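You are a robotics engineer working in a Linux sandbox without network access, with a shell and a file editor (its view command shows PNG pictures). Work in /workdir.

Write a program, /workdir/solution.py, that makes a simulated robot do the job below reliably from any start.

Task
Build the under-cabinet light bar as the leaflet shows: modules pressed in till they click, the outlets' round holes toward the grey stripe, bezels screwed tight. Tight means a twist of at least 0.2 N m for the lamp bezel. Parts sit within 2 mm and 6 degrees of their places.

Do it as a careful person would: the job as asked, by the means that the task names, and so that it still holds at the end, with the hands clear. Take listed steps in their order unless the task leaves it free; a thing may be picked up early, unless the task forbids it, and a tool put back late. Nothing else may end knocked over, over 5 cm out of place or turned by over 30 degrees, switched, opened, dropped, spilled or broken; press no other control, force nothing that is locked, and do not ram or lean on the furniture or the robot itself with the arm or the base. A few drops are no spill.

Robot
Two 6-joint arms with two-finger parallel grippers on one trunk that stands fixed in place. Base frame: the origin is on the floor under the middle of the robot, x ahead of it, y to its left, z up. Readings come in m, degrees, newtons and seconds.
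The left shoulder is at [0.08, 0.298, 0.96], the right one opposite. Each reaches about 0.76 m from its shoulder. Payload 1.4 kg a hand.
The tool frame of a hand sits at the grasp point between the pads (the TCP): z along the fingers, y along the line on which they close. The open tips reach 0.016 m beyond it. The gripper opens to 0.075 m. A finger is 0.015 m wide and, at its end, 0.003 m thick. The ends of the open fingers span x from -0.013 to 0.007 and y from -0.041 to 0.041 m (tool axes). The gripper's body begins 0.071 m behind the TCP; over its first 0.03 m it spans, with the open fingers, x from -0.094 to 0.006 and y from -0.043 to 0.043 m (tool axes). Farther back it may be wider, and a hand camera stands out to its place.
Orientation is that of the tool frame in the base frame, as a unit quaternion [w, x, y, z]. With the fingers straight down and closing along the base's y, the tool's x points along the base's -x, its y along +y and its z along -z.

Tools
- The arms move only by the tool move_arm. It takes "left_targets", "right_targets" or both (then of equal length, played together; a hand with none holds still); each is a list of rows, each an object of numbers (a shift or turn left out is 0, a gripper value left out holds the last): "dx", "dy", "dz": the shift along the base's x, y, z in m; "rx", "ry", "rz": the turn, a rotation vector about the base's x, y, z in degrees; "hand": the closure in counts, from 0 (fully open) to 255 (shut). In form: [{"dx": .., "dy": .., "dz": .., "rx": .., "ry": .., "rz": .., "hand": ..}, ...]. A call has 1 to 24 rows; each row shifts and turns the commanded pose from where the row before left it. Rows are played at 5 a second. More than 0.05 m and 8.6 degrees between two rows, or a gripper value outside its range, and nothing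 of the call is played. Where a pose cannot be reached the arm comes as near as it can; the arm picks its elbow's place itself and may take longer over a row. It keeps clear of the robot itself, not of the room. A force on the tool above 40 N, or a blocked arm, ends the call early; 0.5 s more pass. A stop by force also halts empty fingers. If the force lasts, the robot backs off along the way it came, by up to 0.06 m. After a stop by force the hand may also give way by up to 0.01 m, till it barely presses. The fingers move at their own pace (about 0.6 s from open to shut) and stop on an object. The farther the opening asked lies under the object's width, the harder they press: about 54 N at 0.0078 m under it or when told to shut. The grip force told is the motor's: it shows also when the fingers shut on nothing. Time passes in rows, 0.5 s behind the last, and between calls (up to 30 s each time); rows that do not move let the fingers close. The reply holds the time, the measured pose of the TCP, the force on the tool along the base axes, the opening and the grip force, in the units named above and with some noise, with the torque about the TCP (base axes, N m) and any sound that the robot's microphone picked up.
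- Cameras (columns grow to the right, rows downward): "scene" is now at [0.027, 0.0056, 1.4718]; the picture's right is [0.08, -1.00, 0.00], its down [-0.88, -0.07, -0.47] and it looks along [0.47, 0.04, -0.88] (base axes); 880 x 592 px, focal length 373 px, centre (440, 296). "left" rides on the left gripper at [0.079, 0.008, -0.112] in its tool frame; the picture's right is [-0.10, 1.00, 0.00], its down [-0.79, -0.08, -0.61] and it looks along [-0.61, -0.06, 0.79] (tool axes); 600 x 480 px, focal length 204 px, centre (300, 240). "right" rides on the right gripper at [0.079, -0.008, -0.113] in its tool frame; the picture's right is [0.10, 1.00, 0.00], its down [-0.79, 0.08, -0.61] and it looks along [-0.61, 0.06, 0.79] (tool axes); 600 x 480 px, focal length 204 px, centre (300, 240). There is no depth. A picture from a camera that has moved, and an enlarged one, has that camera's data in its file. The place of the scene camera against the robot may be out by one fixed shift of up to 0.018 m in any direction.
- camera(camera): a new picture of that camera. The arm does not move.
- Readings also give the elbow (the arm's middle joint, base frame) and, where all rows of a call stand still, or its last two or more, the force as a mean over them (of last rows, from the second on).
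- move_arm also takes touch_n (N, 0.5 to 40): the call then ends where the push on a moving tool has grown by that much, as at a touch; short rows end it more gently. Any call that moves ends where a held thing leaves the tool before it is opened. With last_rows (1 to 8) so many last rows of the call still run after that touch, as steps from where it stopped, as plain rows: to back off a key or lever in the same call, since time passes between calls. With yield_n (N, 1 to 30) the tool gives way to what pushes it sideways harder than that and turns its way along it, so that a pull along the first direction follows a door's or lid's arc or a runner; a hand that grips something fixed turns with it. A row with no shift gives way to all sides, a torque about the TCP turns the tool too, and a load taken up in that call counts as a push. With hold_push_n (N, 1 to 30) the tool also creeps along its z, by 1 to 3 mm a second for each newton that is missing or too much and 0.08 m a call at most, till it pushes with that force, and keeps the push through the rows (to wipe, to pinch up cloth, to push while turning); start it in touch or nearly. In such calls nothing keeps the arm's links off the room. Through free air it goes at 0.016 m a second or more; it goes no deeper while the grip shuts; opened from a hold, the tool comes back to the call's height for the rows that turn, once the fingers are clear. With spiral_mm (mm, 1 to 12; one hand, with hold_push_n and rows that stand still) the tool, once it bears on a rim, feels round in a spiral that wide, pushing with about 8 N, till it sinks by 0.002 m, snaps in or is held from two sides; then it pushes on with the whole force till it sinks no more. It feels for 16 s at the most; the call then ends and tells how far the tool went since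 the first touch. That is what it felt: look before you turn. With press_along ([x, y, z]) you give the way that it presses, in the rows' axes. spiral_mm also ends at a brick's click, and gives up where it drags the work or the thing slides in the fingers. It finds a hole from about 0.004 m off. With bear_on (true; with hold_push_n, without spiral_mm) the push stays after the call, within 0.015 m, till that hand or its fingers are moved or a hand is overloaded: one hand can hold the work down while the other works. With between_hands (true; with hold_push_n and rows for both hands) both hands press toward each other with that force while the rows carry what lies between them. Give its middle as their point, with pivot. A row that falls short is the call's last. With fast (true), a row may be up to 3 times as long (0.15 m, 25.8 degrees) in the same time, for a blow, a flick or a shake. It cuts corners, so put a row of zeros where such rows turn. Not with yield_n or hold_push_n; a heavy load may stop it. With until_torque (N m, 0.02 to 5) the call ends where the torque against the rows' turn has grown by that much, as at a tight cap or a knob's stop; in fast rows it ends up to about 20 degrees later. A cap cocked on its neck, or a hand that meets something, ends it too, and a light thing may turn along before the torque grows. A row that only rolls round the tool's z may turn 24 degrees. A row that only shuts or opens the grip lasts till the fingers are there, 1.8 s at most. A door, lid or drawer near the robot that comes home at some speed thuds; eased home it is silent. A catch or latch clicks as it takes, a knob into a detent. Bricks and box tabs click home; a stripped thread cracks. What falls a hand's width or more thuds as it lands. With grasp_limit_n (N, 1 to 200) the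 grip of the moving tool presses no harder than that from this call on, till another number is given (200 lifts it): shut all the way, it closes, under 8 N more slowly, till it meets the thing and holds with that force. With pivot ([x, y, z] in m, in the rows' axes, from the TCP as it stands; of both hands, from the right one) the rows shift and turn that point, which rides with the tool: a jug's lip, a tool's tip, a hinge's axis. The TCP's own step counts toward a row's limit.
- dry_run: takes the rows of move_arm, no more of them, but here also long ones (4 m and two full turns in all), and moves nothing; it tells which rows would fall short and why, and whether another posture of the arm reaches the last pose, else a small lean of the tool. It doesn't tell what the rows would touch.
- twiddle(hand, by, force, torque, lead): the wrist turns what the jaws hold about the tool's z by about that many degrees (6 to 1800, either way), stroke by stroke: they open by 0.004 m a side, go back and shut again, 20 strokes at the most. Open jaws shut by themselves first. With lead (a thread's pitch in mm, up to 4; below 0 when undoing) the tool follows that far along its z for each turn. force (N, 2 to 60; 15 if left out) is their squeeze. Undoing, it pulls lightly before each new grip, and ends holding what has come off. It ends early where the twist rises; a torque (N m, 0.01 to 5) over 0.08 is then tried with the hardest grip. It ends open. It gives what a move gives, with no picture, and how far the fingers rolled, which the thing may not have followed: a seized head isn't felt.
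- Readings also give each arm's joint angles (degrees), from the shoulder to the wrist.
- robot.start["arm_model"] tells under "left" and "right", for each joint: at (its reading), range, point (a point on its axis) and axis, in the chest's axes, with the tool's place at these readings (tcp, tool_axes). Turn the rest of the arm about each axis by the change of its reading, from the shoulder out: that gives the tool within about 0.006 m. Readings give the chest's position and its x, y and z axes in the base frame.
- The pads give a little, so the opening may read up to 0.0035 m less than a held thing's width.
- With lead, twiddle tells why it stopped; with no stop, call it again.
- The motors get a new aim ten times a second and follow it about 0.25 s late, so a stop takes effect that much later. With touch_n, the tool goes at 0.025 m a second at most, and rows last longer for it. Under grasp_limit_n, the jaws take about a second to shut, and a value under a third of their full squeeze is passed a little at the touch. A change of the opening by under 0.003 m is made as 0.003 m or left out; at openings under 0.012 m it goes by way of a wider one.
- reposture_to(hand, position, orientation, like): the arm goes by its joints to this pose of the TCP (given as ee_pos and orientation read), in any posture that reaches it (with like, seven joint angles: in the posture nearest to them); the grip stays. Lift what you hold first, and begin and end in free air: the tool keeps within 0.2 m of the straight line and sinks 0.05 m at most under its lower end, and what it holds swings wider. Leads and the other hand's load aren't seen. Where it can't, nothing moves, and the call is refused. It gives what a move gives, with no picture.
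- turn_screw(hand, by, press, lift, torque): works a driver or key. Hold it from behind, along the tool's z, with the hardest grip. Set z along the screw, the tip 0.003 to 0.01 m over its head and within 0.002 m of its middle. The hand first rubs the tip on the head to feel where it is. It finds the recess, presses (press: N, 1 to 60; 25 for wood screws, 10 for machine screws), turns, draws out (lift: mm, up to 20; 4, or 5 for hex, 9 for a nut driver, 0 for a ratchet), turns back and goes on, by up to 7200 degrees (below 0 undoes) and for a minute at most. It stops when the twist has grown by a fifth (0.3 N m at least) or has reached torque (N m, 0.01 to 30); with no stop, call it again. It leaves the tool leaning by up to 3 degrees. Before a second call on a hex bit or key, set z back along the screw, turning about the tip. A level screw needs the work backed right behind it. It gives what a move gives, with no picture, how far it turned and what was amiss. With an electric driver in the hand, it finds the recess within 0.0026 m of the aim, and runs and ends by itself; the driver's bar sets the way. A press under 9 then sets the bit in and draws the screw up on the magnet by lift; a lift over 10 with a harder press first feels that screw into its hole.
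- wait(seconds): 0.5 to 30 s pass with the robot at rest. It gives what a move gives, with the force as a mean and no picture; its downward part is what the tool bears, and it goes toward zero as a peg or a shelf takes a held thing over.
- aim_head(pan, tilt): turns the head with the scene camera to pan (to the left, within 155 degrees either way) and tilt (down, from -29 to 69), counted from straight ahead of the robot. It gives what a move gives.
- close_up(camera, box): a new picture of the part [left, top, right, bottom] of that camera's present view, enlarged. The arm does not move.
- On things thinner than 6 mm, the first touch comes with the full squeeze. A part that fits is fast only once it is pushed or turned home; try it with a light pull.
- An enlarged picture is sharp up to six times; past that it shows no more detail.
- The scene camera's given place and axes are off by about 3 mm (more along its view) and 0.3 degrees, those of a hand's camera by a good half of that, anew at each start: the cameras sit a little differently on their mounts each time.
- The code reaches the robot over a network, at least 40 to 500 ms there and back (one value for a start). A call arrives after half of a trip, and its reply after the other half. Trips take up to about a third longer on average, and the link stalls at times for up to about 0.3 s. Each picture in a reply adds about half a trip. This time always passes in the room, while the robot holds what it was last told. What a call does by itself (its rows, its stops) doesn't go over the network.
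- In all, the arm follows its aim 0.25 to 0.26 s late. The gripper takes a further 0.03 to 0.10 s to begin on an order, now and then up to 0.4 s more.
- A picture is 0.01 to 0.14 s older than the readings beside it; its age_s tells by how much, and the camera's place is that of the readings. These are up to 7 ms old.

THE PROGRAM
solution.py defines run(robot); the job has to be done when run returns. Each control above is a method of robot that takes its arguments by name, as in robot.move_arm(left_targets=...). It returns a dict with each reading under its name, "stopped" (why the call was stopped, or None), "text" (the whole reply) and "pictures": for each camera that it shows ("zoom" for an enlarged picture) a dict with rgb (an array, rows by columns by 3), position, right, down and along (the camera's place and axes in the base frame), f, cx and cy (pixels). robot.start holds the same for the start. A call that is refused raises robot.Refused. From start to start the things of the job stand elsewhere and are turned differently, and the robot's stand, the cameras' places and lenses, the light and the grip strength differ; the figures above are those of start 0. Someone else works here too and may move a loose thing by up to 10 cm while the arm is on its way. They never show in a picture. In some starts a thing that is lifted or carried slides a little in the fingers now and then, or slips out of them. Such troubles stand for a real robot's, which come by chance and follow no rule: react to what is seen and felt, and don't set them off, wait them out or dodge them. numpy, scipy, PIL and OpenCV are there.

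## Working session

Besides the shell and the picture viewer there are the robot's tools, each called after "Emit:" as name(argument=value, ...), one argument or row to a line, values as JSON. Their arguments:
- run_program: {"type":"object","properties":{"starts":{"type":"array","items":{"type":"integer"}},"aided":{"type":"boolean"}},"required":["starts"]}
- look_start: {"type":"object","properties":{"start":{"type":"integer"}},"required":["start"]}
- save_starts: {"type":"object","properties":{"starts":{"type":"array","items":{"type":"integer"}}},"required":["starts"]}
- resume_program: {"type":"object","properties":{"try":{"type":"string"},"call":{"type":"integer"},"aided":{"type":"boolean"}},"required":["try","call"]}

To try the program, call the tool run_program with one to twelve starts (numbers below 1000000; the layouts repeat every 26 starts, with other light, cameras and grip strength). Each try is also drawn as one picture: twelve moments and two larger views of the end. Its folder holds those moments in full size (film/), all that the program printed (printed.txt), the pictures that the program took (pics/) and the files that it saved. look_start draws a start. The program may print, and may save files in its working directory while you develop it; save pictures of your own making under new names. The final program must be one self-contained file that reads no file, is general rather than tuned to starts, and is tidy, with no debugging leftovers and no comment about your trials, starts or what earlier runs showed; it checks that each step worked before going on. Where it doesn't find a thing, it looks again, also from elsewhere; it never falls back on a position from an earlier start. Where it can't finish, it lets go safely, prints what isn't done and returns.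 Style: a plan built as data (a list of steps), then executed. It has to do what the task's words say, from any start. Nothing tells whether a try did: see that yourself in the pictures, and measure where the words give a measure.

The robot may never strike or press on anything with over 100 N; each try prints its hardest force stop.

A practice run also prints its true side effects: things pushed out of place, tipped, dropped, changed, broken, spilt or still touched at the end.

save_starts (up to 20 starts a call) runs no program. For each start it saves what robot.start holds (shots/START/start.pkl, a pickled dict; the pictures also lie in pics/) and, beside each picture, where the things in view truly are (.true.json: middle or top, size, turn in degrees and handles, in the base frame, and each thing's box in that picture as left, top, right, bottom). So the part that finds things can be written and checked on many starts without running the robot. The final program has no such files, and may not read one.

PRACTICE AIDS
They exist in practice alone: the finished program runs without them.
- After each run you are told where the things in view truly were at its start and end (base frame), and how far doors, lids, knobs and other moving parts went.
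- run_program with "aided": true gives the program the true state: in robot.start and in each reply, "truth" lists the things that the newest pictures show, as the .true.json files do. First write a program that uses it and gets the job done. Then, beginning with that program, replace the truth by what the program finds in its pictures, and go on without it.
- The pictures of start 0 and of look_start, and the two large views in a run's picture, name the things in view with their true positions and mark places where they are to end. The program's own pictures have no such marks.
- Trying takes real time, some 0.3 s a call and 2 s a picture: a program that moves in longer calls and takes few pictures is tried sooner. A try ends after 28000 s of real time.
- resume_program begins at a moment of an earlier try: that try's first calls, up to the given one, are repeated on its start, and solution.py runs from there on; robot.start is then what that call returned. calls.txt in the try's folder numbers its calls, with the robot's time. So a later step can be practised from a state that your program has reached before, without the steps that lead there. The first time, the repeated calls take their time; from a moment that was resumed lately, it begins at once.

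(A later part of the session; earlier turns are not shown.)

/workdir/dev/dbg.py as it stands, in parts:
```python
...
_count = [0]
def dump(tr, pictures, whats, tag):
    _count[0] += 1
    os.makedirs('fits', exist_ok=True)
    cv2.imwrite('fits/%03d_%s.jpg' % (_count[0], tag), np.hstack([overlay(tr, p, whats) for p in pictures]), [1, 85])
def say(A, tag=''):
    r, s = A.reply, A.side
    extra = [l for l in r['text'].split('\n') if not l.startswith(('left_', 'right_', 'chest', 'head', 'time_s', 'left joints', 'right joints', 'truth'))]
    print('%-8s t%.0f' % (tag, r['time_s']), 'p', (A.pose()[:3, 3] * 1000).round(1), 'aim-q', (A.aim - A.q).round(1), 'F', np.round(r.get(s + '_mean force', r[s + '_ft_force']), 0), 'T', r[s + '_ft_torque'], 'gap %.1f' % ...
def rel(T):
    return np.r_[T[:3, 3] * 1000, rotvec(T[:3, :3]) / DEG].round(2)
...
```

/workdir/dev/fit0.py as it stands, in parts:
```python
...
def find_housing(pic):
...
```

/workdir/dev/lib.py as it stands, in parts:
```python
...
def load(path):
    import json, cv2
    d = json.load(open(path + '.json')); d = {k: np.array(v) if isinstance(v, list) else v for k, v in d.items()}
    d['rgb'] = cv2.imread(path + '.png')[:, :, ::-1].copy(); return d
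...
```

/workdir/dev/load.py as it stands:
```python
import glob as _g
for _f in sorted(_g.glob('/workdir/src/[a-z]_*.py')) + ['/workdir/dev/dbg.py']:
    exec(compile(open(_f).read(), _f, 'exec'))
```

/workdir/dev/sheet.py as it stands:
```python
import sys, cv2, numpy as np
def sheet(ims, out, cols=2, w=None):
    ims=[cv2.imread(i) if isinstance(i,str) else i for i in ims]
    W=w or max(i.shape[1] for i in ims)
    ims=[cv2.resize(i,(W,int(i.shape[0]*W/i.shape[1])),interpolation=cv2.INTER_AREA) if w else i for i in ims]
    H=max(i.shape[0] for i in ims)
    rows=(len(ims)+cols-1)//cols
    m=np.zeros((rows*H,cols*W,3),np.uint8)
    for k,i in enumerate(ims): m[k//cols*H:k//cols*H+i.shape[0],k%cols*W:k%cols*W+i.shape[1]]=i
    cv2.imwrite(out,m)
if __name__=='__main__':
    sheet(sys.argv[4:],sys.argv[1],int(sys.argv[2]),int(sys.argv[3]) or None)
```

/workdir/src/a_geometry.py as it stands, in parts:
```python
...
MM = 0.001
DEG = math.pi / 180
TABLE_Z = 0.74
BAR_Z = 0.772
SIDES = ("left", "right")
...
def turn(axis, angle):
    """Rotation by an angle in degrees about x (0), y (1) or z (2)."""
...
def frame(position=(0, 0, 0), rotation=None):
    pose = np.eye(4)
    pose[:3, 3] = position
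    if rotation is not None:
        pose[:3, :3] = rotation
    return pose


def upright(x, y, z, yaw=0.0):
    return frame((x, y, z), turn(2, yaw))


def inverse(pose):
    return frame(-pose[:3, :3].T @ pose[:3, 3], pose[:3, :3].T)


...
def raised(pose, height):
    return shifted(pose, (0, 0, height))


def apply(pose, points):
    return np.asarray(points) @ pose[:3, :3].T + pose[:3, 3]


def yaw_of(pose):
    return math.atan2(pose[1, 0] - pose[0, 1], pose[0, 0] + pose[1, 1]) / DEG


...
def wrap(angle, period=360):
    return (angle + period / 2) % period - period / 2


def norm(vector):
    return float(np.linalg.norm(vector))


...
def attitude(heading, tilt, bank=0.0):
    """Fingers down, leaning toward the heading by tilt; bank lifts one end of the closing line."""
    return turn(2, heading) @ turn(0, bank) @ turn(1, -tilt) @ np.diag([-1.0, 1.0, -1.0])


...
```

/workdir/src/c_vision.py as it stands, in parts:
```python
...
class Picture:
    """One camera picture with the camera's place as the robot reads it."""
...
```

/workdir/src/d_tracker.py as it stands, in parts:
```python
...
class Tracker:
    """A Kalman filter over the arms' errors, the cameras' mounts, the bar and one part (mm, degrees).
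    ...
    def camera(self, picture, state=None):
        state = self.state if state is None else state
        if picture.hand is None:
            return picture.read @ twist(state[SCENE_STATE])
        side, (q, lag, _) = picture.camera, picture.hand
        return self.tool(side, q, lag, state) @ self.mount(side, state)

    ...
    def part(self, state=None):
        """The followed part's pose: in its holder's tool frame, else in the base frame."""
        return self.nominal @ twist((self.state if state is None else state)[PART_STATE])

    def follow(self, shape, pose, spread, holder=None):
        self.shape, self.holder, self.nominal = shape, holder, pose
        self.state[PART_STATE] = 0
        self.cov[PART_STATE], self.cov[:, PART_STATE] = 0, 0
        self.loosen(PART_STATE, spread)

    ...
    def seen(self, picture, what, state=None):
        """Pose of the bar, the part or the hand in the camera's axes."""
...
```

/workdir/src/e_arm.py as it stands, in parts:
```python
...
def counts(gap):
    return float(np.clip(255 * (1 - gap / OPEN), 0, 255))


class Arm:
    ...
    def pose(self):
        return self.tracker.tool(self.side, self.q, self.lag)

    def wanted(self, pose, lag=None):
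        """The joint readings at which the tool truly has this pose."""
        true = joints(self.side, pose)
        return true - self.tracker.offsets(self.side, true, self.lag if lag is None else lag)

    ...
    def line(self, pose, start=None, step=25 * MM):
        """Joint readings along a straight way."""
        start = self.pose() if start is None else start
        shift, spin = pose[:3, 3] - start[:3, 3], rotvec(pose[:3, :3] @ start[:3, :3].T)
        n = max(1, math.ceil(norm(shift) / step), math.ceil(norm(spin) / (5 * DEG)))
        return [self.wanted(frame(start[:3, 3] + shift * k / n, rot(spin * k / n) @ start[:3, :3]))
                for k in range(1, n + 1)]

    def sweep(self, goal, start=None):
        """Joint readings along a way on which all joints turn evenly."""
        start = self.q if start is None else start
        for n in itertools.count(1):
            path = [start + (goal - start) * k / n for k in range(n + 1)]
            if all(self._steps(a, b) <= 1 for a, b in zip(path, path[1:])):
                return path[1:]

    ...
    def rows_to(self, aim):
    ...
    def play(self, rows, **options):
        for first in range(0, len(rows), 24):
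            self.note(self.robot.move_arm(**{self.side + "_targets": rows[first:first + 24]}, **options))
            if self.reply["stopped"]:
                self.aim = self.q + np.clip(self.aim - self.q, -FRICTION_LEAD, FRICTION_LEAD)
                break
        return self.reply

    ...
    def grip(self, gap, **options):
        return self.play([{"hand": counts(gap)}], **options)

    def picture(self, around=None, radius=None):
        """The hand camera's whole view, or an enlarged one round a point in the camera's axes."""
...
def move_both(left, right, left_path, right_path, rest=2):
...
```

```bash
cd /workdir
cat >> dev/dbg.py <<'E'
class Counted:
    def __init__(self, robot, n=0): self.__dict__.update(robot=robot, n=n)
    def __getattr__(self, k):
        v = getattr(self.robot, k)
        if not callable(v) or k == 'Refused': return v
        def call(**a):
            self.__dict__['n'] += 1
            return v(**a)
        return call
def ckpt(cell, name):
    r = cell.robot; cell.robot = None
    for a in cell.arms.values(): a.robot = None; a.reply = {k: v for k, v in a.reply.items() if k != 'pictures'}
    start = r.start
    pickle.dump((cell.__dict__, {s: a.__dict__ for s, a in cell.arms.items()}, start), open('ck_%s.pkl' % name, 'wb')) if False else None
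    state = dict(n=r.n, start=start, tracker=dict(cell.tracker.__dict__), arms={s: {k: v for k, v in a.__dict__.items() if k not in ('robot', 'tracker')} for s, a in cell.arms.items()},
                 cell={k: v for k, v in cell.__dict__.items() if k not in ('robot', 'tracker', 'arms')})
    import io
    class P(pickle.Pickler):
        def persistent_id(self, o):
            if isinstance(o, Shape):
                for k, s in SHAPES.items():
                    if s is o: return ('shape', k)
            if type(o).__name__ in ('Part', 'Place', 'Grasp'): return ('obj', type(o).__name__, id(o), o.__dict__)
    with open('ck_%s.pkl' % name, 'wb') as f: P(f).dump(state)
    cell.robot = r
    for a in cell.arms.values(): a.robot = r
    print('CKPT', name, 'call', r.n)
def restore(robot, path, Cell):
    memo = {}
    class U(pickle.Unpickler):
        def persistent_load(self, p):
            if p[0] == 'shape': return SHAPES[p[1]]
            if p[2] not in memo: memo[p[2]] = object.__new__(globals()[p[1]]); memo[p[2]].__dict__.update(p[3])
            return memo[p[2]]
    state = U(open(path, 'rb')).load()
    r = Counted(robot, state['n']); r.__dict__['start'] = state['start']
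    cell = Cell(r); cell.__dict__.update(state['cell']); cell.tracker.__dict__.update(state['tracker'])
    for s, a in cell.arms.items(): a.__dict__.update(state['arms'][s])
    return cell
E
cat > dev/exp.py <<'E'
import sys; sys.path.insert(0, '/workdir/dev'); import fit0
TIP = np.array([7, 0, 15.5]) * MM
VIEWS = [(0.45, 0.16, 0.88, -10, 15), (0.56, 0.16, 0.88, -20, 38), (0.50, 0.18, 0.87, 40, 15), (0.47, 0.20, 0.87, -85, 20), (0.36, 0.17, 0.87, -30, 25), (0.46, 0.16, 0.86, -20, 0)]
HIGH = dict(lamp=20.7, reflector=11, lens=12, bezel=39, outlet=32, usb=32, switch=35, cover=30)
class Exp:
    def __init__(self, robot):
        self.robot = robot; self.tracker = Tracker(); self.arms = {s: Arm(robot, self.tracker, s) for s in SIDES}
    def begin(self):
        L, R = self.arms.values(); tr = self.tracker
        self.robot.aim_head(pan=4, tilt=56)
        move_both(L, R, L.sweep(PARK_JOINTS['left']), R.sweep(PARK_JOINTS['right']))
        r = self.robot.camera(camera='scene'); sc = r['pictures']['scene']; self.truth = r.get('truth')
        tr.state[BAR_STATE] = fit0.find_housing({k: np.array(v) for k, v in sc.items()}) * [1000, 1000, 1]
        tr.fit([Picture('scene', sc)], {'bar': 0})
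        for k, (x, y, z, head, tilt) in enumerate(VIEWS):
            move_both(L, R, *[A.sweep(A.wanted(frame((x, y * s, z), attitude(head * s, tilt)))) for A, s in ((L, 1), (R, -1))], rest=3)
            for A in (L, R):
                p = A.picture(); q = tr.fit([p], {'bar': 25 if k < 3 else 8}, np.arange(-6, 7, 2) if k < 2 else (0,)); print('%.2f' % q['bar'], end=' ')
        print(tr.state[BAR_STATE])
        move_both(L, R, L.sweep(PARK_JOINTS['left']), R.sweep(PARK_JOINTS['right']))
    def look(self, A, tag, radius=0.04, span=6, bar=True, whole=True):
        tr = self.tracker; pics = [A.picture()] if whole else []
        probe = Picture.__new__(Picture); probe.camera = A.side; probe.hand = (A.q, A.lag, A.gap)
        if whole and bar: q0 = tr.fit(pics, {'bar': 6})
        pics.append(A.picture(apply(tr.seen(probe, 'part'), [0, 0, 0.008]), radius))
        spans = {'bar': 0, 'part': span} if bar else {'part': span}
        q = tr.fit(pics, spans); dump(tr, pics, spans, tag)
        pickle.dump([(p.camera, p.rgb, p.f, p.centre, p.read, p.hand, tr.seen(p, 'part'), tr.seen(p, 'bar'), tr.seen(p, 'hand')) for p in pics], open('fits/%03d_%s.pkl' % (_count[0], tag), 'wb'))
        print('  look', tag, {k: round(float(v), 2) for k, v in q.items()}, 'part', tr.state[PART_STATE], 'sd', np.sqrt(np.diag(tr.cov)[PART_STATE]), 'bar', tr.state[BAR_STATE])
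        return q
    def travel(self, A, pose, high=0.86):
        here = A.pose(); path = A.line(raised(here, high - here[2, 3])) if here[2, 3] < high - 0.01 else [A.q]
        top = raised(pose, max(0, high - pose[2, 3]))
        path += A.sweep(A.wanted(top), path[-1]) + A.line(pose, top, 15 * MM)
        A.follow(path, rest=3)
    def pick(self, A, kind, x, y, yaw, head, tilt, height, force=200, opening=None):
        tr = self.tracker; R = attitude(head, tilt)
        def grasp():
            c = tr.part()[:3, 3]; h = head
            if kind in ('outlet', 'usb', 'switch', 'cover'): h = head + wrap(yaw_of(tr.part()) - head, 90)
            R = attitude(h, tilt)
            return frame(np.r_[c[:2], TABLE_Z] + turn(2, h) @ [(-7 + min(tilt, 30) / 8) * MM, 0, height * MM] - R @ TIP, R)
        tr.follow(SHAPES[kind], upright(x, y, TABLE_Z, yaw), [6, 6, 0.1, 0, 0, 5])
        width = dict(cover=16, outlet=35, usb=35, switch=35, bezel=56).get(kind, 39)
        A.grip(min(OPEN, (opening or width + 16) * MM))
        self.travel(A, raised(grasp(), (HIGH[kind] - height + 20) * MM))
        self.look(A, kind + '_hover', span=15, radius=0.055 if kind == 'cover' else 0.04)
        A.go(raised(grasp(), (HIGH[kind] - height + 5) * MM), step=8 * MM)
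        print('  err', (A.pose()[:3, 3] - raised(grasp(), (HIGH[kind] - height + 5) * MM)[:3, 3]) * 1000)
        A.go(grasp(), step=5 * MM, rest=3); say(A, 'down')
        self.look(A, kind + '_down', span=3, whole=False, bar=False)
        for k in range(3):
            e = (A.pose()[:3, 3] - grasp()[:3, 3]) * 1000; print('  err', e)
            if abs(e[2]) < 1.2 and norm(e[:2]) < 3: break
            A.go(grasp())
        A.play([{'hand': 255}] + [{}] * 2, grasp_limit_n=force); say(A, 'shut')
        held = inverse(A.pose()) @ tr.part(); held[1, 3] = 0
        tr.follow(SHAPES[kind], held, [1.5, 1.5, 1.5, 1.5, 1.5, 1.5], A.side)
        A.go(raised(A.pose(), 0.04), step=12 * MM); say(A, 'lifted')
        self.look(A, kind + '_held', span=4, whole=False, bar=False, radius=0.05 if kind == 'cover' else 0.032)
    def target(self, A, place, head=None, up=0.0):
        """tool pose that puts the held part at place (bar frame)"""
        tr = self.tracker; goal = raised(tr.bar() @ place, up * MM); T = goal @ inverse(tr.part())
        if head is not None:
            y = T[:3, 1]; h = math.atan2(-y[0], y[1]) / DEG
            T = goal @ frame(rotation=turn(2, head - h)) @ inverse(tr.part())
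        return T
    def miss(self, A, place):
        tr = self.tracker
        return rel(inverse(tr.bar() @ place) @ A.pose() @ tr.part())
E
cat > solution.py <<'E'
exec(open('/workdir/dev/load.py').read()); exec(open('/workdir/dev/exp.py').read())
def run(robot):
    c = Exp(Counted(robot)); c.begin(); ckpt(c, 'cal')
    A = c.arms['left']
    c.pick(A, 'lamp', 0.445, 0.112, 0, -25, 20, 7)
    place = frame((0, 0, 0))
    c.travel(A, c.target(A, place, -20, 22)); c.look(A, 'over', span=2, radius=0.05); print('miss', c.miss(A, place))
    ckpt(c, 'over')
    for k in range(4):
        A.go(c.target(A, place, -20, 9), step=4 * MM, rest=3); say(A); print('miss', c.miss(A, place))
        c.look(A, 'near', span=0, radius=0.05); print('miss', c.miss(A, place))
        if k < 3: A.go(c.target(A, place, -20, 22), step=5 * MM)
    ckpt(c, 'near')
    A.play([{}] * 2, hold_push_n=15, spiral_mm=4, press_along=[0, 0, -1]); say(A, 'spiral'); print('miss', c.miss(A, place))
    c.look(A, 'in', span=2, radius=0.05); print('miss', c.miss(A, place))
    ckpt(c, 'in')
E
```

```text
(no output)
```

Emit:
run_program(
  starts=[0],
  aided=true,
)

```text
start 0: the program ran to its end; ended at 85 s after 55 calls; force stops 0; side effects: lb led1 is still touched; picture: runs/010_start0/film.png
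truly, at the start (base frame, m): reflector middle [0.64, 0.439, 0.746], turned 83.0 degrees; frosted lens middle [0.233, -0.004, 0.746], turned -53.0 degrees; reflector middle [0.545, 0.397, 0.746], turned 177.0 degrees; frosted lens middle [0.401, 0.008, 0.746], turned 61.0 degrees; reflector middle [0.423, -0.074, 0.746], turned 30.0 degrees; frosted lens middle [0.473, -0.243, 0.746], turned -138.0 degrees; end cover middle [0.666, -0.216, 0.755], turned 18.0 degrees; end cover middle [0.319, 0.384, 0.755], turned -103.0 degrees; lamp module middle [0.428, 0.439, 0.75], turned 69.0 degrees; lamp bezel middle [0.645, 0.313, 0.759], turned -62.0 degrees; lamp module middle [0.445, 0.112, 0.75], turned 93.0 degrees; lamp bezel middle [0.359, 0.244, 0.759], turned 144.0 degrees; lamp module middle [0.641, 0.231, 0.75], turned 41.0 degrees; lamp bezel middle [0.645, 0.058, 0.759], turned -21.0 degrees; outlet module middle [0.569, -0.187, 0.756], turned -15.0 degrees; outlet module middle [0.433, -0.147, 0.756], turned -127.0 degrees
truly, at the end (base frame, m): frosted lens middle [0.233, -0.004, 0.746], turned -53.0 degrees; frosted lens middle [0.401, 0.008, 0.746], turned 61.0 degrees; reflector middle [0.423, -0.074, 0.746], turned 30.0 degrees; frosted lens middle [0.473, -0.243, 0.746], turned -138.0 degrees; end cover middle [0.666, -0.216, 0.755], turned 18.0 degrees; lamp bezel middle [0.645, 0.313, 0.759], turned -62.0 degrees; lamp module middle [0.525, 0.12, 0.785], turned 99.0 degrees; lamp bezel middle [0.359, 0.244, 0.759], turned 144.0 degrees; lamp module middle [0.641, 0.231, 0.75], turned 41.0 degrees; lamp bezel middle [0.645, 0.058, 0.759], turned -21.0 degrees; outlet module middle [0.569, -0.187, 0.756], turned -15.0 degrees; outlet module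 middle [0.433, -0.147, 0.756], turned -127.0 degrees; charger module middle [0.302, -0.002, 0.756], turned 7.0 degrees; switch module middle [0.65, -0.032, 0.756], turned -97.0 degrees; light bar housing middle [0.525, 0.12, 0.761], turned -90.0 degrees; light bar leaflet middle [0.808, 0.129, 0.873], turned -90.0 degrees
 -0.9  0.4  0.3  0.5] F [-1.  0. -3.] T [0.03, -0.06, 0.08] gap 37.6 54.5
  look lamp_held {'part': 0.74} part [-0.1886  0.2844 -0.6241 -0.3005  0.3389  0.0001] sd [0.567  0.5109 0.8641 0.2574 0.2809 1.5   ] bar [525.4552 118.316   -0.2349]
  look over {'bar': 0.93, 'part': 0.81} part [-0.0645  0.2431 -0.5606 -0.2701  0.1616 -0.0044] sd [0.5375 0.5005 0.8525 0.2047 0.1907 1.4989] bar [526.0458 117.8357  -0.2908]
miss [ 1.15  1.74 22.13  0.05 -0.09  5.02]
CKPT over call 37
         t55 p [523.9 120.9 804.5] aim-q [-0.3  1.4  0.7 -0.6 -0.5 -0.4] F [ 1. -0.  2.] T [0.01, 0.04, -0.01] gap 37.6 53.8
miss [ 1.08  2.29  8.72  0.1  -0.09  5.58]
  look near {'bar': 0.93, 'part': 0.81} part [-0.0148  0.2102 -0.5803 -0.2825  0.1136  0.0318] sd [0.5267 0.4959 0.8439 0.1836 0.1641 1.4965] bar [526.1709 117.6697  -0.3039]
miss [ 1.32  1.81  8.78  0.07 -0.21  5.6 ]
         t59 p [523.4 118.4 808. ] aim-q [-0.3  1.1  1.2 -1.3  0.7  0.8] F [1. 0. 2.] T [0.07, 0.05, 0.06] gap 37.6 53.8
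miss [ 0.4  -0.14 12.16  0.02  0.13  5.54]
  look near {'bar': 0.93, 'part': 0.81} part [ 0.0335  0.2077 -0.5827 -0.2696  0.064   0.0341] sd [0.5211 0.4936 0.8418 0.1716 0.1496 1.4938] bar [526.2116 117.6283  -0.3079]
miss [ 0.45  0.12 12.14  0.08  0.07  5.5 ]
         t62 p [524.2 117.6 807.4] aim-q [-0.3 -1.4  1.  -0.9  0.3  0.6] F [ 7. -3. -0.] T [0.06, 0.06, 0.06] gap 37.6 53.7
miss [ 1.29 -0.93 11.56 -0.15 -0.08  5.23]
  look near {'bar': 0.93, 'part': 0.83} part [ 0.0919  0.1877 -0.6264 -0.2574  0.0248  0.0252] sd [0.5177 0.4922 0.8396 0.1641 0.1403 1.4915] bar [526.214  117.5792  -0.3089]
miss [ 1.76 -1.21 12.45 -0.17 -0.22  5.14]
         t66 p [524.  118.2 805.8] aim-q [-0.2  0.8  1.4 -1.2 -0.4 -0.1] F [ 0. -0.  2.] T [0.0, 0.05, 0.0] gap 37.6 53.6
miss [ 0.98 -0.21  9.93  0.09  0.2   5.04]
  look near {'bar': 0.93, 'part': 0.81} part [ 0.1366  0.1442 -0.6463 -0.2529 -0.0022  0.0279] sd [0.5155 0.4913 0.8386 0.1592 0.1343 1.4891] bar [526.3561 117.4946  -0.3264]
miss [ 0.47 -0.4   8.79  0.07  0.3   5.02]
CKPT near call 52
spiral   t85 p [525.4 119.3 795.7] aim-q [-0.3 -0.8  2.2 -1.  -0.2 -0.2] F [-2.  1. 10.] T [0.03, -0.12, 0.05] gap 37.6 53.6 the left tool went since the first touch: [0.0003, -0.0001, -0.0042]
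miss [ 2.08  1.04 -0.28  0.48  0.69  5.19]
  look in {'bar': 0.93, 'part': 0.76} part [ 0.1175  0.1968 -0.5054 -0.2297 -0.0225  0.0263] sd [0.5148 0.491  0.8371 0.1563 0.1309 1.4851] bar [526.519  116.9343  -0.3536]
miss [ 1.05 -0.44  0.88  0.45  0.65  5.01]
CKPT in call 55
```

```bash
cd /workdir && head -c 1800 runs/010_start0/printed.txt; tail -8 runs/010_start0/calls.txt | cut -c1-250; cd runs/010_start0/fits; ls *.jpg; python /workdir/dev/sheet.py /tmp/a.png 1 1800 001*.jpg 004*.jpg 009*.jpg
```

```text
0.97 0.97 0.90 0.94 0.92 0.81 0.94 0.94 0.95 0.98 0.94 0.92 [525.9092 117.6626  -0.2853]
CKPT cal call 22
  look lamp_hover {'bar': 0.95, 'part': 0.72} part [ 0.4551 -1.3768 -0.137   0.      0.      0.2548] sd [1.3082 2.0735 0.0922 0.     0.     4.994 ] bar [525.6082 118.0797  -0.2472]
  err [-2.4371 -0.3724 -2.7812]
down     t42 p [442.6 112.3 762.5] aim-q [ 0.3  0.9  1.3 -1.3 -0.7 -0.5] F [ 0. -0.  2.] T [-0.03, 0.11, -0.05] gap 55.0 0.1
  look lamp_down {'part': 0.78} part [ 0.1999 -1.0863 -0.1615  0.      0.     -0.2229] sd [1.2855 2.0581 0.0909 0.     0.     4.9521] bar [525.3561 118.3907  -0.2257]
  err [ 0.4104  2.6079 -1.4417]
  err [-0.125   2.3085 -2.7625]
  err [-0.4659 -0.8089 -0.9698]
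shut     t47 p [441.7 111.5 763.1] aim-q [-0.3 -1.5  0.6 -0.5  0.2  0.3] F [ 5. -2. -0.] T [0.05, 0.03, 0.07] gap 37.6 54.0
lifted   t48 p [439.3 113.2 799.7] aim-q [-0.4 -1.6 -0.9  0.4  0.3  0.5] F [-1.  0. -3.] T [0.03, -0.06, 0.08] gap 37.6 54.5
  look lamp_held {'part': 0.74} part [-0.1886  0.2844 -0.6241 -0.3005  0.3389  0.0001] sd [0.567  0.5109 0.8641 0.2574 0.2809 1.5   ] bar [525.4552 118.316   -0.2349]
  look over {'bar': 0.93, 'part': 0.81} part [-0.0645  0.2431 -0.5606 -0.2701  0.1616 -0.0044] sd [0.5375 0.5005 0.8525 0.2047 0.1907 1.4989] bar [526.0458 117.8357  -0.2908]
miss [ 1.15  1.74 22.13  0.05 -0.09  5.02]
CKPT over call 37
         t55 p [523.9 120.9 804.5] aim-q [-0.3  1.4  0.7 -0.6 -0.5 -0.4] F [ 1. -0.  2.] T [0.01, 0.04, -0.01] gap 37.6 53.8
miss [ 1.08  2.29  8.72  0.1  -0.09  5.58]
  look near {'bar': 0.93, 'part': 0.81} part [-0.0148  0.2102 -0.5803 -0.2825  0.1136  0.0318] sd [0.5267 0.4959 0.8439 0.1836 0.1641 1.4965] bar [526.1709 117.6697  -0.3039]
miss [ 1.32  1.81  8.78  0.07 -0.21  5.6 ]
         t59 p [523.4 118.4 808. ] aim-q [-0.3  1.1  1.48 62.9 s close_up
49 64.5 s move_arm
50 66.1 s move_arm
51 66.3 s camera
52 66.6 s close_up
53 84.8 s move_arm
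54 85.0 s camera
55 85.3 s close_up
001_lamp_hover.jpg
002_lamp_down.jpg
003_lamp_held.jpg
004_over.jpg
005_near.jpg
006_near.jpg
007_near.jpg
008_near.jpg
009_in.jpg
```

View /tmp/a.png

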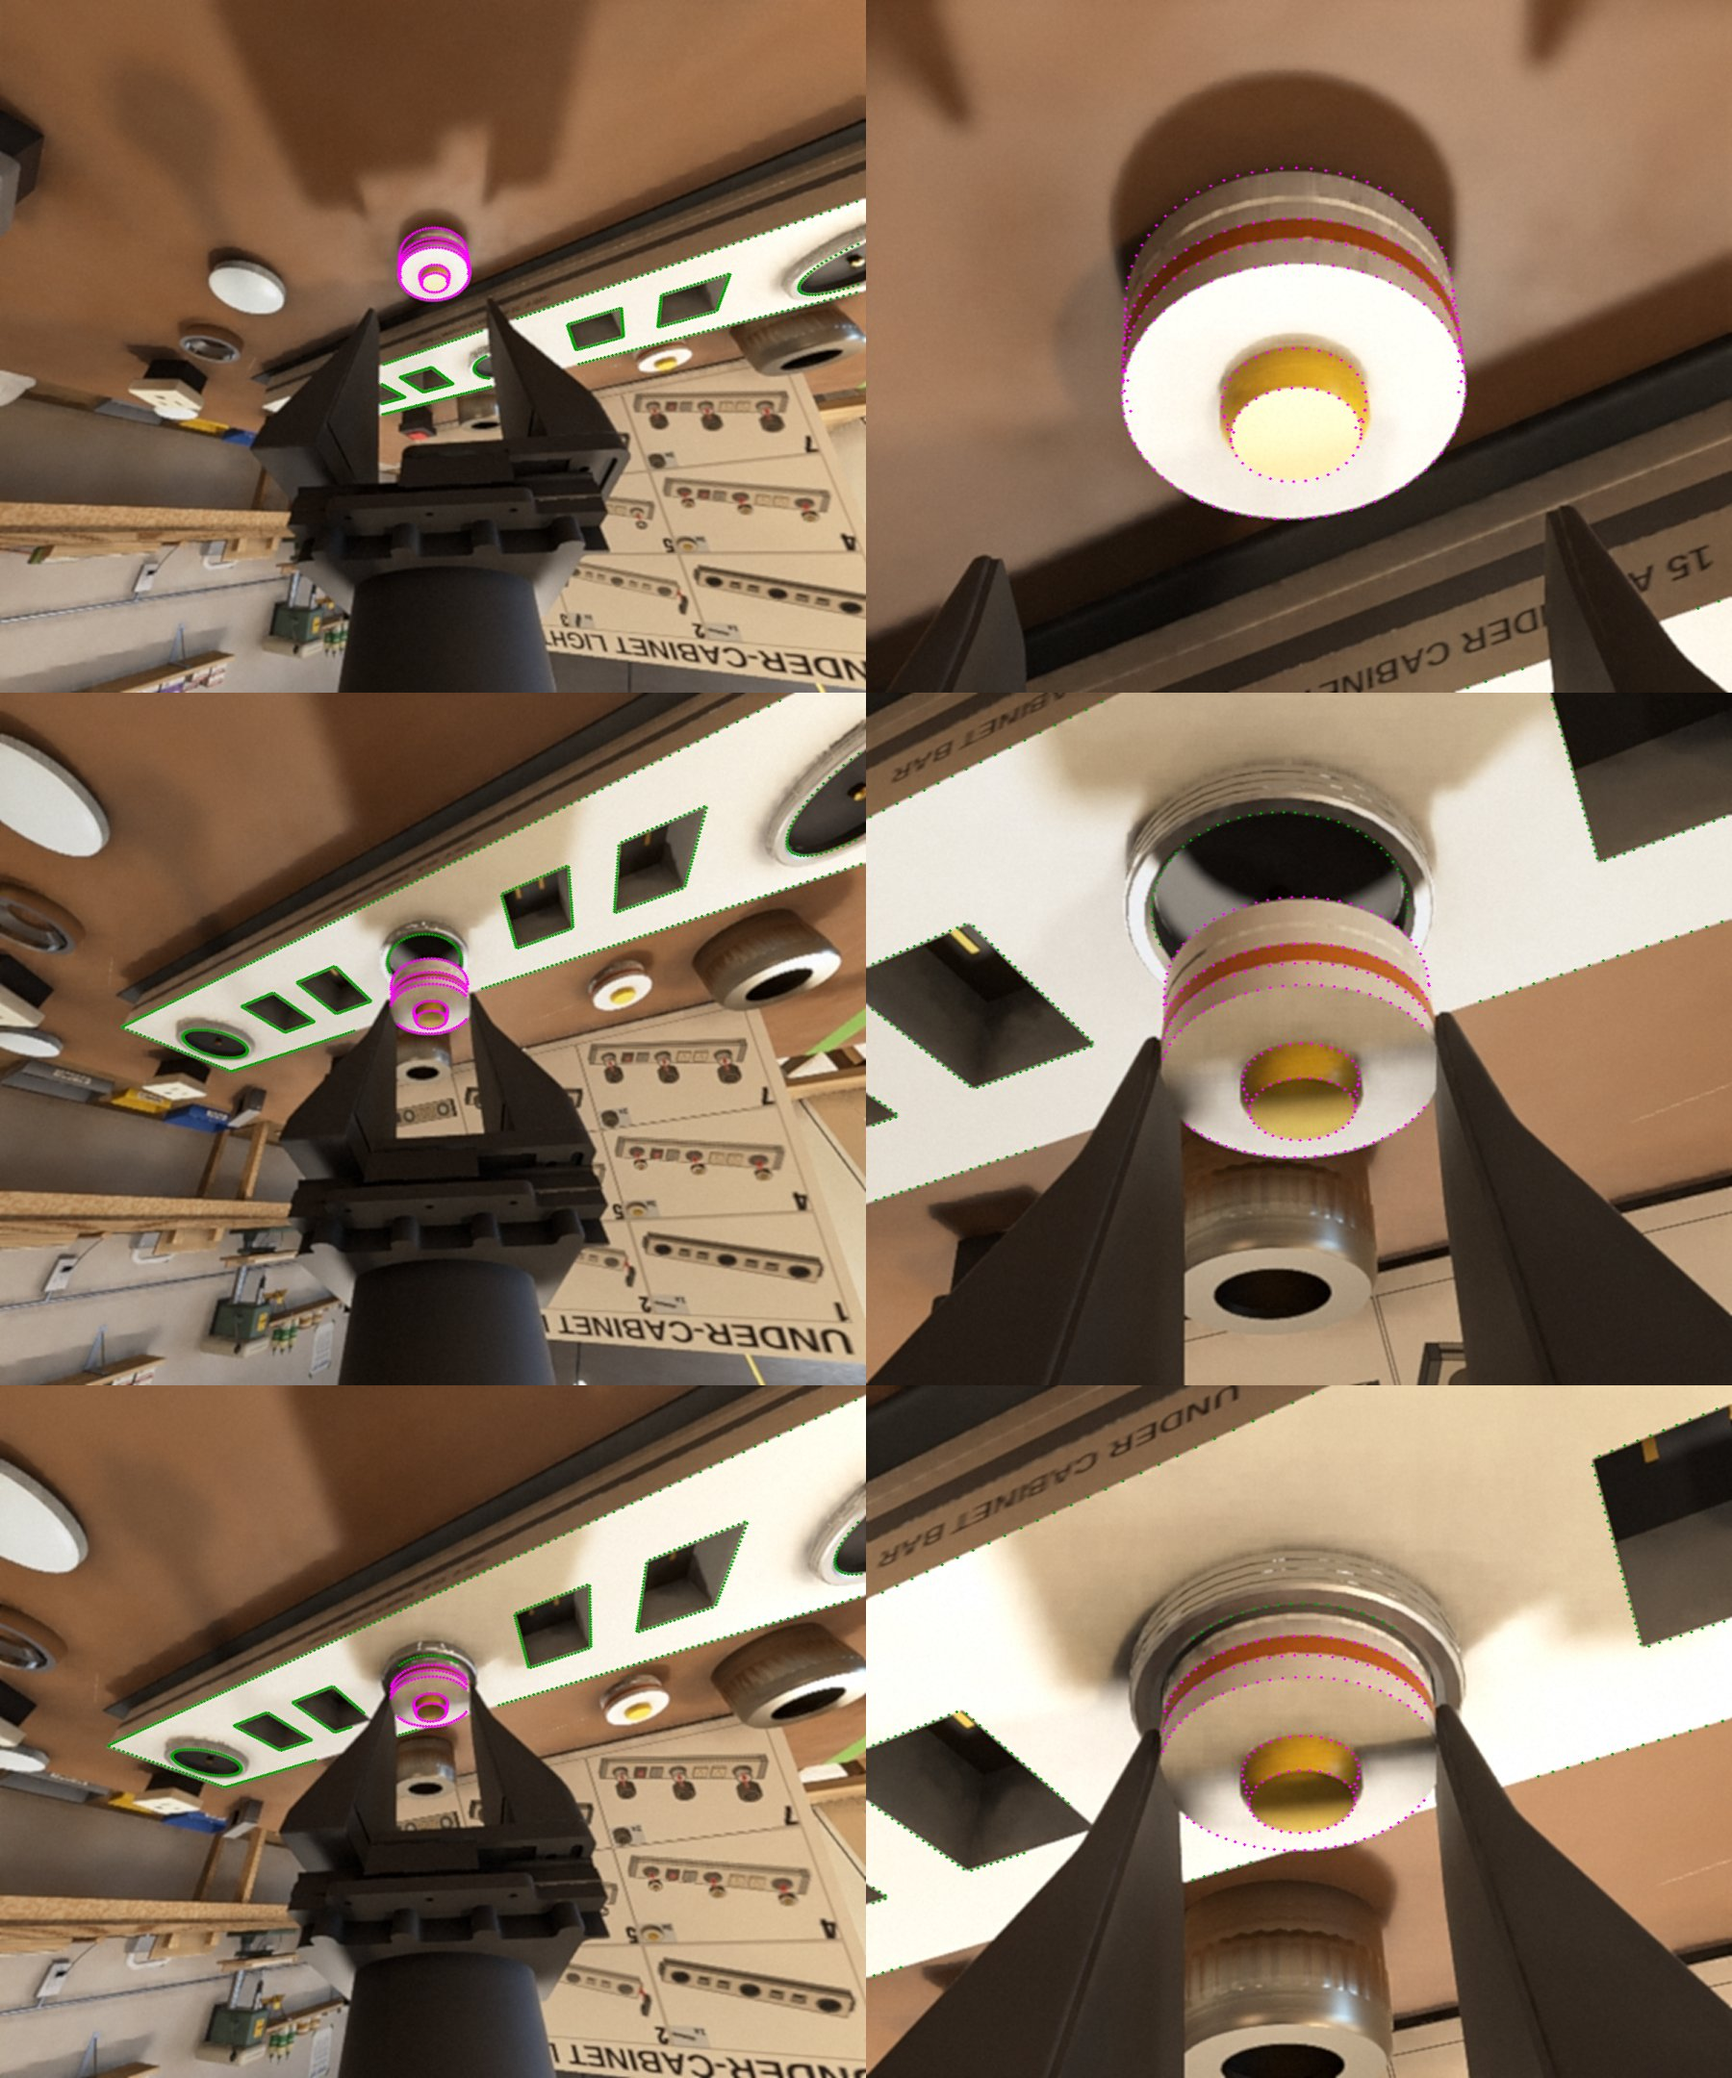

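```bash
cd /workdir && cat >> dev/dbg.py <<'E'
def truth(robot, *names, camera='scene'):
    for t in robot.camera(camera=camera).get('truth', []):
        if any(n in t['name'] for n in names): print('   T', t['name'], t['centre'], t['size'], t['yaw'], t['tilt'], t['foot_top_z'], {k: v for k, v in t.items() if k not in ('name', 'centre', 'size', 'yaw', 'tilt', 'foot_top_z', 'box')})
E
cat > solution.py <<'E'
exec(open('/workdir/dev/load.py').read()); exec(open('/workdir/dev/exp.py').read())
def run(robot):
    c = restore(robot, '/workdir/runs/010_start0/ck_in.pkl', Exp); A = c.arms['left']; place = frame()
    truth(c.robot, 'housing', 'leaflet', 'lamp m', 'mat', camera='left')
    for f in (20, 25, 30):
        A.play([{}] * 12, hold_push_n=f, press_along=[0, 0, -1]); say(A, 'push%d' % f); print('miss', c.miss(A, place))
        c.look(A, 'in', span=2, radius=0.05); print('miss', c.miss(A, place))
    truth(c.robot, 'housing', 'lamp m', camera='left')
E
```

```text
(no output)
```

Emit:
resume_program(
  try="010_start0",
  call=55,
  aided=true,
)

```text
start 0: the program ran to its end; ended at 97 s after 11 calls; force stops 0; side effects: lb led1 is still touched; picture: runs/011_start0/film.png
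truly, at the start (base frame, m): reflector middle [0.64, 0.439, 0.746], turned 83.0 degrees; frosted lens middle [0.233, -0.004, 0.746], turned -53.0 degrees; reflector middle [0.545, 0.397, 0.746], turned 177.0 degrees; frosted lens middle [0.401, 0.008, 0.746], turned 61.0 degrees; reflector middle [0.423, -0.074, 0.746], turned 30.0 degrees; frosted lens middle [0.473, -0.243, 0.746], turned -138.0 degrees; end cover middle [0.666, -0.216, 0.755], turned 18.0 degrees; end cover middle [0.319, 0.384, 0.755], turned -103.0 degrees; lamp module middle [0.428, 0.439, 0.75], turned 69.0 degrees; lamp bezel middle [0.645, 0.313, 0.759], turned -62.0 degrees; lamp module middle [0.445, 0.112, 0.75], turned 93.0 degrees; lamp bezel middle [0.359, 0.244, 0.759], turned 144.0 degrees; lamp module middle [0.641, 0.231, 0.75], turned 41.0 degrees; lamp bezel middle [0.645, 0.058, 0.759], turned -21.0 degrees; outlet module middle [0.569, -0.187, 0.756], turned -15.0 degrees; outlet module middle [0.433, -0.147, 0.756], turned -127.0 degrees
truly, at the end (base frame, m): frosted lens middle [0.233, -0.004, 0.746], turned -53.0 degrees; frosted lens middle [0.401, 0.008, 0.746], turned 61.0 degrees; reflector middle [0.423, -0.074, 0.746], turned 30.0 degrees; frosted lens middle [0.473, -0.243, 0.746], turned -138.0 degrees; end cover middle [0.666, -0.216, 0.755], turned 18.0 degrees; lamp bezel middle [0.645, 0.313, 0.759], turned -62.0 degrees; lamp module middle [0.525, 0.12, 0.784], turned 99.0 degrees; lamp bezel middle [0.359, 0.244, 0.759], turned 144.0 degrees; lamp module middle [0.641, 0.231, 0.75], turned 41.0 degrees; lamp bezel middle [0.645, 0.058, 0.759], turned -21.0 degrees; outlet module middle [0.569, -0.187, 0.756], turned -15.0 degrees; outlet module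 middle [0.433, -0.147, 0.756], turned -127.0 degrees; charger module middle [0.302, -0.002, 0.756], turned 7.0 degrees; switch module middle [0.65, -0.032, 0.756], turned -97.0 degrees; light bar housing middle [0.525, 0.12, 0.761], turned -90.0 degrees; light bar leaflet middle [0.808, 0.129, 0.873], turned -90.0 degrees
   T lamp module [0.428, 0.439, 0.75] [0.039, 0.039, 0.021] 69.0 0 [0.74, 0.761] {}
   T lamp module [0.525, 0.12, 0.785] [0.039, 0.039, 0.021] 99.0 1 [0.774, 0.796] {}
   T lamp module [0.641, 0.231, 0.75] [0.039, 0.039, 0.021] 41.0 0 [0.74, 0.761] {}
push20   t89 p [524.7 117.  793.8] aim-q [-0.3 -1.3  2.5 -1.  -0.3 -0.3] F [-13.   4.  17.] T [-0.03, -0.16, 0.05] gap 37.6 53.5 heard: snap
miss [ 1.06 -0.62 -2.01  0.53  0.87  4.89]
  look in {'bar': 0.87, 'part': 0.74} part [ 0.0825  0.2285 -0.3995 -0.2128 -0.0461  0.0271] sd [0.5143 0.4907 0.8362 0.1542 0.1284 1.4822] bar [526.6957 116.7165  -0.3692]
miss [ 1.32 -0.68 -0.52  0.5   0.69  4.89]
push25   t92 p [525.2 116.7 794.7] aim-q [-0.4 -1.5  2.9 -1.3 -0.5 -0.3] F [-15.   5.  24.] T [-0.1, -0.23, 0.08] gap 37.6 53.6
miss [ 1.34 -0.72 -1.01  0.44  0.93  4.86]
  look in {'bar': 0.93, 'part': 0.73} part [ 0.0442  0.2464 -0.3772 -0.2013 -0.0782  0.0267] sd [0.5137 0.4905 0.8348 0.1526 0.1266 1.4798] bar [526.8229 116.5501  -0.3817]
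miss [ 0.96 -0.39 -0.26  0.5   0.91  4.88]
push30   t96 p [524.7 117.  791.9] aim-q [-0.4 -2.2  3.4 -1.7 -0.4 -0.3] F [-17.   5.  29.] T [-0.15, -0.26, -0.02] gap 37.6 53.9
miss [ 0.5  -0.11 -3.83  0.72  1.35  4.9 ]
  look in {'bar': 0.93, 'part': 0.67} part [ 0.0159  0.2559 -0.3873 -0.2003 -0.1019  0.0249] sd [0.5133 0.4903 0.8337 0.1515 0.1256 1.4781] bar [526.9024 116.3145  -0.3961]
miss [ 1.21 -0.4  -0.56  0.61  1.06  4.9 ]
   T lamp module [0.428, 0.439, 0.75] [0.039, 0.039, 0.021] 69.0 0 [0.74, 0.761] {}
   T lamp module [0.525, 0.12, 0.784] [0.039, 0.039, 0.021] 99.0 1 [0.773, 0.794] {}
   T lamp module [0.641, 0.231, 0.75] [0.039, 0.039, 0.021] 41.0 0 [0.74, 0.761] {}
```

```bash
cd /workdir && sed -i 's/^BAR_Z = 0.772/BAR_Z = 0.773/' src/a_geometry.py && sed -i 's|keep\[where\] = np.exp(.*|keep[where] = np.exp(-abs(travel) / 20)|' src/d_tracker.py
cat >> dev/exp.py <<'E'
    def release(self, A, by=8, up=0.04):
        A.follow([A.q], rest=0) if False else None
        A.play(A.rows_to(A.q + np.clip(A.aim - A.q, -0.5 * FRICTION_LEAD, 0.5 * FRICTION_LEAD)) + [{}])
        A.play([{'hand': counts(min(OPEN, A.gap + (by + 1.5) * MM))}]); say(A, 'open')
        tr = self.tracker; tr.follow(tr.shape, A.pose() @ tr.part(), [1.5] * 6)
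        A.go(raised(A.pose(), up), step=8 * MM)
    def profile(self, A, name):
        B = self.arms['right' if A.side == 'left' else 'left']; s = 1 if A.side == 'left' else -1; tr = self.tracker
        tilt = math.acos(-tr.part()[2, 2]) / DEG
        if tilt > 90: tilt = 180 - tilt
        A.follow(A.sweep(A.wanted(frame((0.46, 0.06 * s, 0.93), attitude(0, tilt)))))
        B.play([{'hand': 0}]); B.follow(B.sweep(B.wanted(frame((0.40, -0.05 * s, 0.91), attitude(70 * s, 53)))), rest=4)
        out = []
        for dz in (0, 0.10):
            if dz: A.go(raised(A.pose(), dz), rest=3)
            probe = Picture.__new__(Picture); probe.camera = B.side; probe.hand = (B.q, B.lag, B.gap)
            C = inverse(tr.camera(probe)) @ A.pose() @ tr.part()
            p = B.picture(apply(C, [0, 0, 0.012]), 0.02); cv2.imwrite('prof_%s_%d.png' % (name, dz * 100), p.rgb[:, :, ::-1])
            out.append((p.rgb, p.f, p.centre, C))
        pickle.dump(out, open('prof_%s.pkl' % name, 'wb'))
        B.follow(B.sweep(PARK_JOINTS[B.side]))
    def over(self, A, place, head, up, span=2):
        self.travel(A, self.target(A, place, head, up + 13), high=0.88); self.look(A, 'over', span=span, radius=0.05); print('miss', self.miss(A, place))
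        A.go(self.target(A, place, head, up), step=4 * MM, rest=3); print('miss', self.miss(A, place))
E
cat > solution.py <<'E'
exec(open('/workdir/dev/load.py').read()); exec(open('/workdir/dev/exp.py').read())
def run(robot):
    c = restore(robot, '/workdir/runs/010_start0/ck_in.pkl', Exp); A = c.arms['left']; tr = c.tracker
    A.play([{}] * 12, hold_push_n=20, press_along=[0, 0, -1]); say(A, 'push')
    c.release(A); c.look(A, 'lamp_set', span=2); truth(c.robot, 'lamp m', camera='left')
    tr.mounted.append((SHAPES['lamp'], frame()))
    for kind, xy, h, z, up in (('reflector', (0.545, 0.397), 2, 15.6, 7), ('lens', (0.401, 0.008), 1.5, 22.6, 7), ('bezel', (0.359, 0.244), 22, 0, 38)):
        c.pick(A, kind, *xy, 0, -10, 22, h); ckpt(c, kind + '_held')
        c.profile(A, kind)
        place = frame((0, 0, z * MM)); c.over(A, place, -20, up); ckpt(c, kind + '_over')
        if kind == 'bezel': A.go(c.target(A, place, -20, 9), step=4 * MM, rest=3); say(A); print('miss', c.miss(A, place))
        A.play([{}] * 15, hold_push_n=8, press_along=[0, 0, -1]); say(A, 'push'); print('miss', c.miss(A, place))
        c.look(A, 'in', span=2, radius=0.05); print('miss', c.miss(A, place)); truth(c.robot, kind, camera='left'); ckpt(c, kind + '_on')
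        if kind == 'bezel': break
        A.play([{}] * 15, hold_push_n=20, press_along=[0, 0, -1]); say(A, 'push'); print('miss', c.miss(A, place))
        c.release(A); c.look(A, 'set', span=2); truth(c.robot, kind, camera='left')
        tr.mounted.append((SHAPES[kind], place))
E
```

```text
(no output)
```

Emit:
resume_program(
  try="010_start0",
  call=55,
  aided=true,
)

```text
start 0: the program ran to its end; ended at 249 s after 106 calls; force stops 2, the hardest at 55 N; side effects: lb bezel1 is still touched; picture: runs/012_start0/film.png
truly, at the start (base frame, m): reflector middle [0.64, 0.439, 0.746], turned 83.0 degrees; frosted lens middle [0.233, -0.004, 0.746], turned -53.0 degrees; reflector middle [0.545, 0.397, 0.746], turned 177.0 degrees; frosted lens middle [0.401, 0.008, 0.746], turned 61.0 degrees; reflector middle [0.423, -0.074, 0.746], turned 30.0 degrees; frosted lens middle [0.473, -0.243, 0.746], turned -138.0 degrees; end cover middle [0.666, -0.216, 0.755], turned 18.0 degrees; end cover middle [0.319, 0.384, 0.755], turned -103.0 degrees; lamp module middle [0.428, 0.439, 0.75], turned 69.0 degrees; lamp bezel middle [0.645, 0.313, 0.759], turned -62.0 degrees; lamp module middle [0.445, 0.112, 0.75], turned 93.0 degrees; lamp bezel middle [0.359, 0.244, 0.759], turned 144.0 degrees; lamp module middle [0.641, 0.231, 0.75], turned 41.0 degrees; lamp bezel middle [0.645, 0.058, 0.759], turned -21.0 degrees; outlet module middle [0.569, -0.187, 0.756], turned -15.0 degrees; outlet module middle [0.433, -0.147, 0.756], turned -127.0 degrees
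truly, at the end (base frame, m): frosted lens middle [0.233, -0.004, 0.746], turned -53.0 degrees; reflector middle [0.644, 0.087, 0.746], turned -176.0 degrees; reflector middle [0.423, -0.074, 0.746], turned 30.0 degrees; frosted lens middle [0.473, -0.243, 0.746], turned -138.0 degrees; end cover middle [0.666, -0.216, 0.755], turned 18.0 degrees; end cover middle [0.319, 0.384, 0.755], turned -103.0 degrees; lamp bezel middle [0.659, 0.29, 0.759], turned -38.0 degrees; lamp module middle [0.525, 0.123, 0.784], turned 99.0 degrees; lamp bezel middle [0.514, 0.128, 0.809], turned 132.0 degrees; lamp module middle [0.641, 0.231, 0.75], turned 41.0 degrees; lamp bezel middle [0.668, 0.038, 0.759], turned -43.0 degrees; outlet module middle [0.569, -0.187, 0.756], turned -15.0 degrees; outlet module middle [0.433, -0.147, 0.756], turned -127.0 degrees; charger module middle [0.302, -0.002, 0.756], turned 7.0 degrees; switch module middle [0.65, -0.032, 0.756], turned -97.0 degrees; light bar housing middle [0.525, 0.123, 0.761], turned -90.0 degrees
, 0.039, 0.012] -138.0 0 [0.74, 0.752] {}
  look bezel_hover {'bar': 0.0, 'part': 0.81} part [ 0.4404  0.7005  0.0119  0.      0.     -0.3347] sd [ 1.1942  0.917   0.099  -0.      0.      4.9576] bar [525.1785 118.9597  -0.3285]
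  err [ -6.7088   4.7987 -46.8602]
down     t213 p [357.1 246.9 772.8] aim-q [-0.8 -2.8 -0.8  2.3 -0.9 -1.2] F [ 4.  0. -3.] T [-0.05, -0.08, -0.05] gap 71.6 0.0 stops so far: 2, the hardest at 55 N
<string>:29: RuntimeWarning: invalid value encountered in sqrt
  look bezel_down {'part': 0.38} part [ 0.607   0.5967  0.0083  0.      0.     -3.6307] sd [1.1647 0.9145 0.0989    nan 0.     4.8549] bar [525.244  118.9565  -0.333 ]
  err [ 1.8999  1.7989 -5.523 ]
  err [ 1.5736  1.7798 -5.5785]
  err [ 1.4757  1.7799 -5.6763]
shut     t218 p [356.3 247.2 773.6] aim-q [-0.8 -2.6 -0.9  1.9 -1.  -1.2] F [ 3.  0. -1.] T [-0.05, -0.07, -0.04] gap 55.4 53.8 stops so far: 2, the hardest at 55 N
lifted   t220 p [343.3 250.2 801.3] aim-q [-0.5 -2.1 -3.1  2.2 -0.7 -0.7] F [-1.  0. -4.] T [-0.11, -0.06, -0.03] gap 55.4 54.1 stops so far: 2, the hardest at 55 N
  look bezel_held {'part': 0.69} part [-2.4472  0.6325  1.0203 -0.3557  0.3056 -0.0298] sd [0.4457 0.4176 0.4794 0.1716 0.1831 1.4987] bar [525.3184 118.9157  -0.3333]
CKPT bezel_held call 145
  look over {'bar': 0.96, 'part': 0.7} part [-2.4248  0.5917  0.9582 -0.3622  0.4626 -0.2677] sd [0.4348 0.4093 0.4629 0.1456 0.1216 0.9894] bar [525.3286 118.9125  -0.334 ]
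miss [ -9.56   5.78  36.86   0.93   2.31 -13.1 ]
miss [ -9.78   5.78  25.58   0.46   1.9  -13.54]
CKPT bezel_over call 156
         t245 p [511.3 125.4 821.8] aim-q [-0.4  2.8 -0.  -4.  -0.3 -0.9] F [-1.  1. 12.] T [0.11, -0.16, 0.05] gap 55.4 53.5 stops so far: 2, the hardest at 55 N
miss [-13.74   6.82  16.13   0.61   2.33 -13.8 ]
push     t248 p [511.6 125.3 822. ] aim-q [-0.4  2.9 -0.1 -3.9 -0.3 -0.9] F [-2.  1. 11.] T [0.11, -0.09, -0.01] gap 55.4 53.3 stops so far: 2, the hardest at 55 N
miss [-13.38   6.71  16.33   0.6    2.22 -13.8 ]
  look in {'bar': 0.94, 'part': 0.48} part [-2.3805  0.5616  1.0335 -0.3813  0.3873 -0.3154] sd [0.4322 0.4083 0.4605 0.1401 0.118  0.9321] bar [525.2564 118.9455  -0.3307]
miss [-13.56   6.29  17.13   0.59   2.1  -13.8 ]
   T lamp bezel [0.659, 0.29, 0.759] [0.056, 0.056, 0.039] -38.0 0 [0.74, 0.779] {}
   T lamp bezel [0.514, 0.128, 0.809] [0.056, 0.056, 0.039] 132.0 0 [0.789, 0.828] {}
   T lamp bezel [0.668, 0.038, 0.759] [0.056, 0.056, 0.039] -43.0 0 [0.74, 0.779] {}
CKPT bezel_on call 161
```

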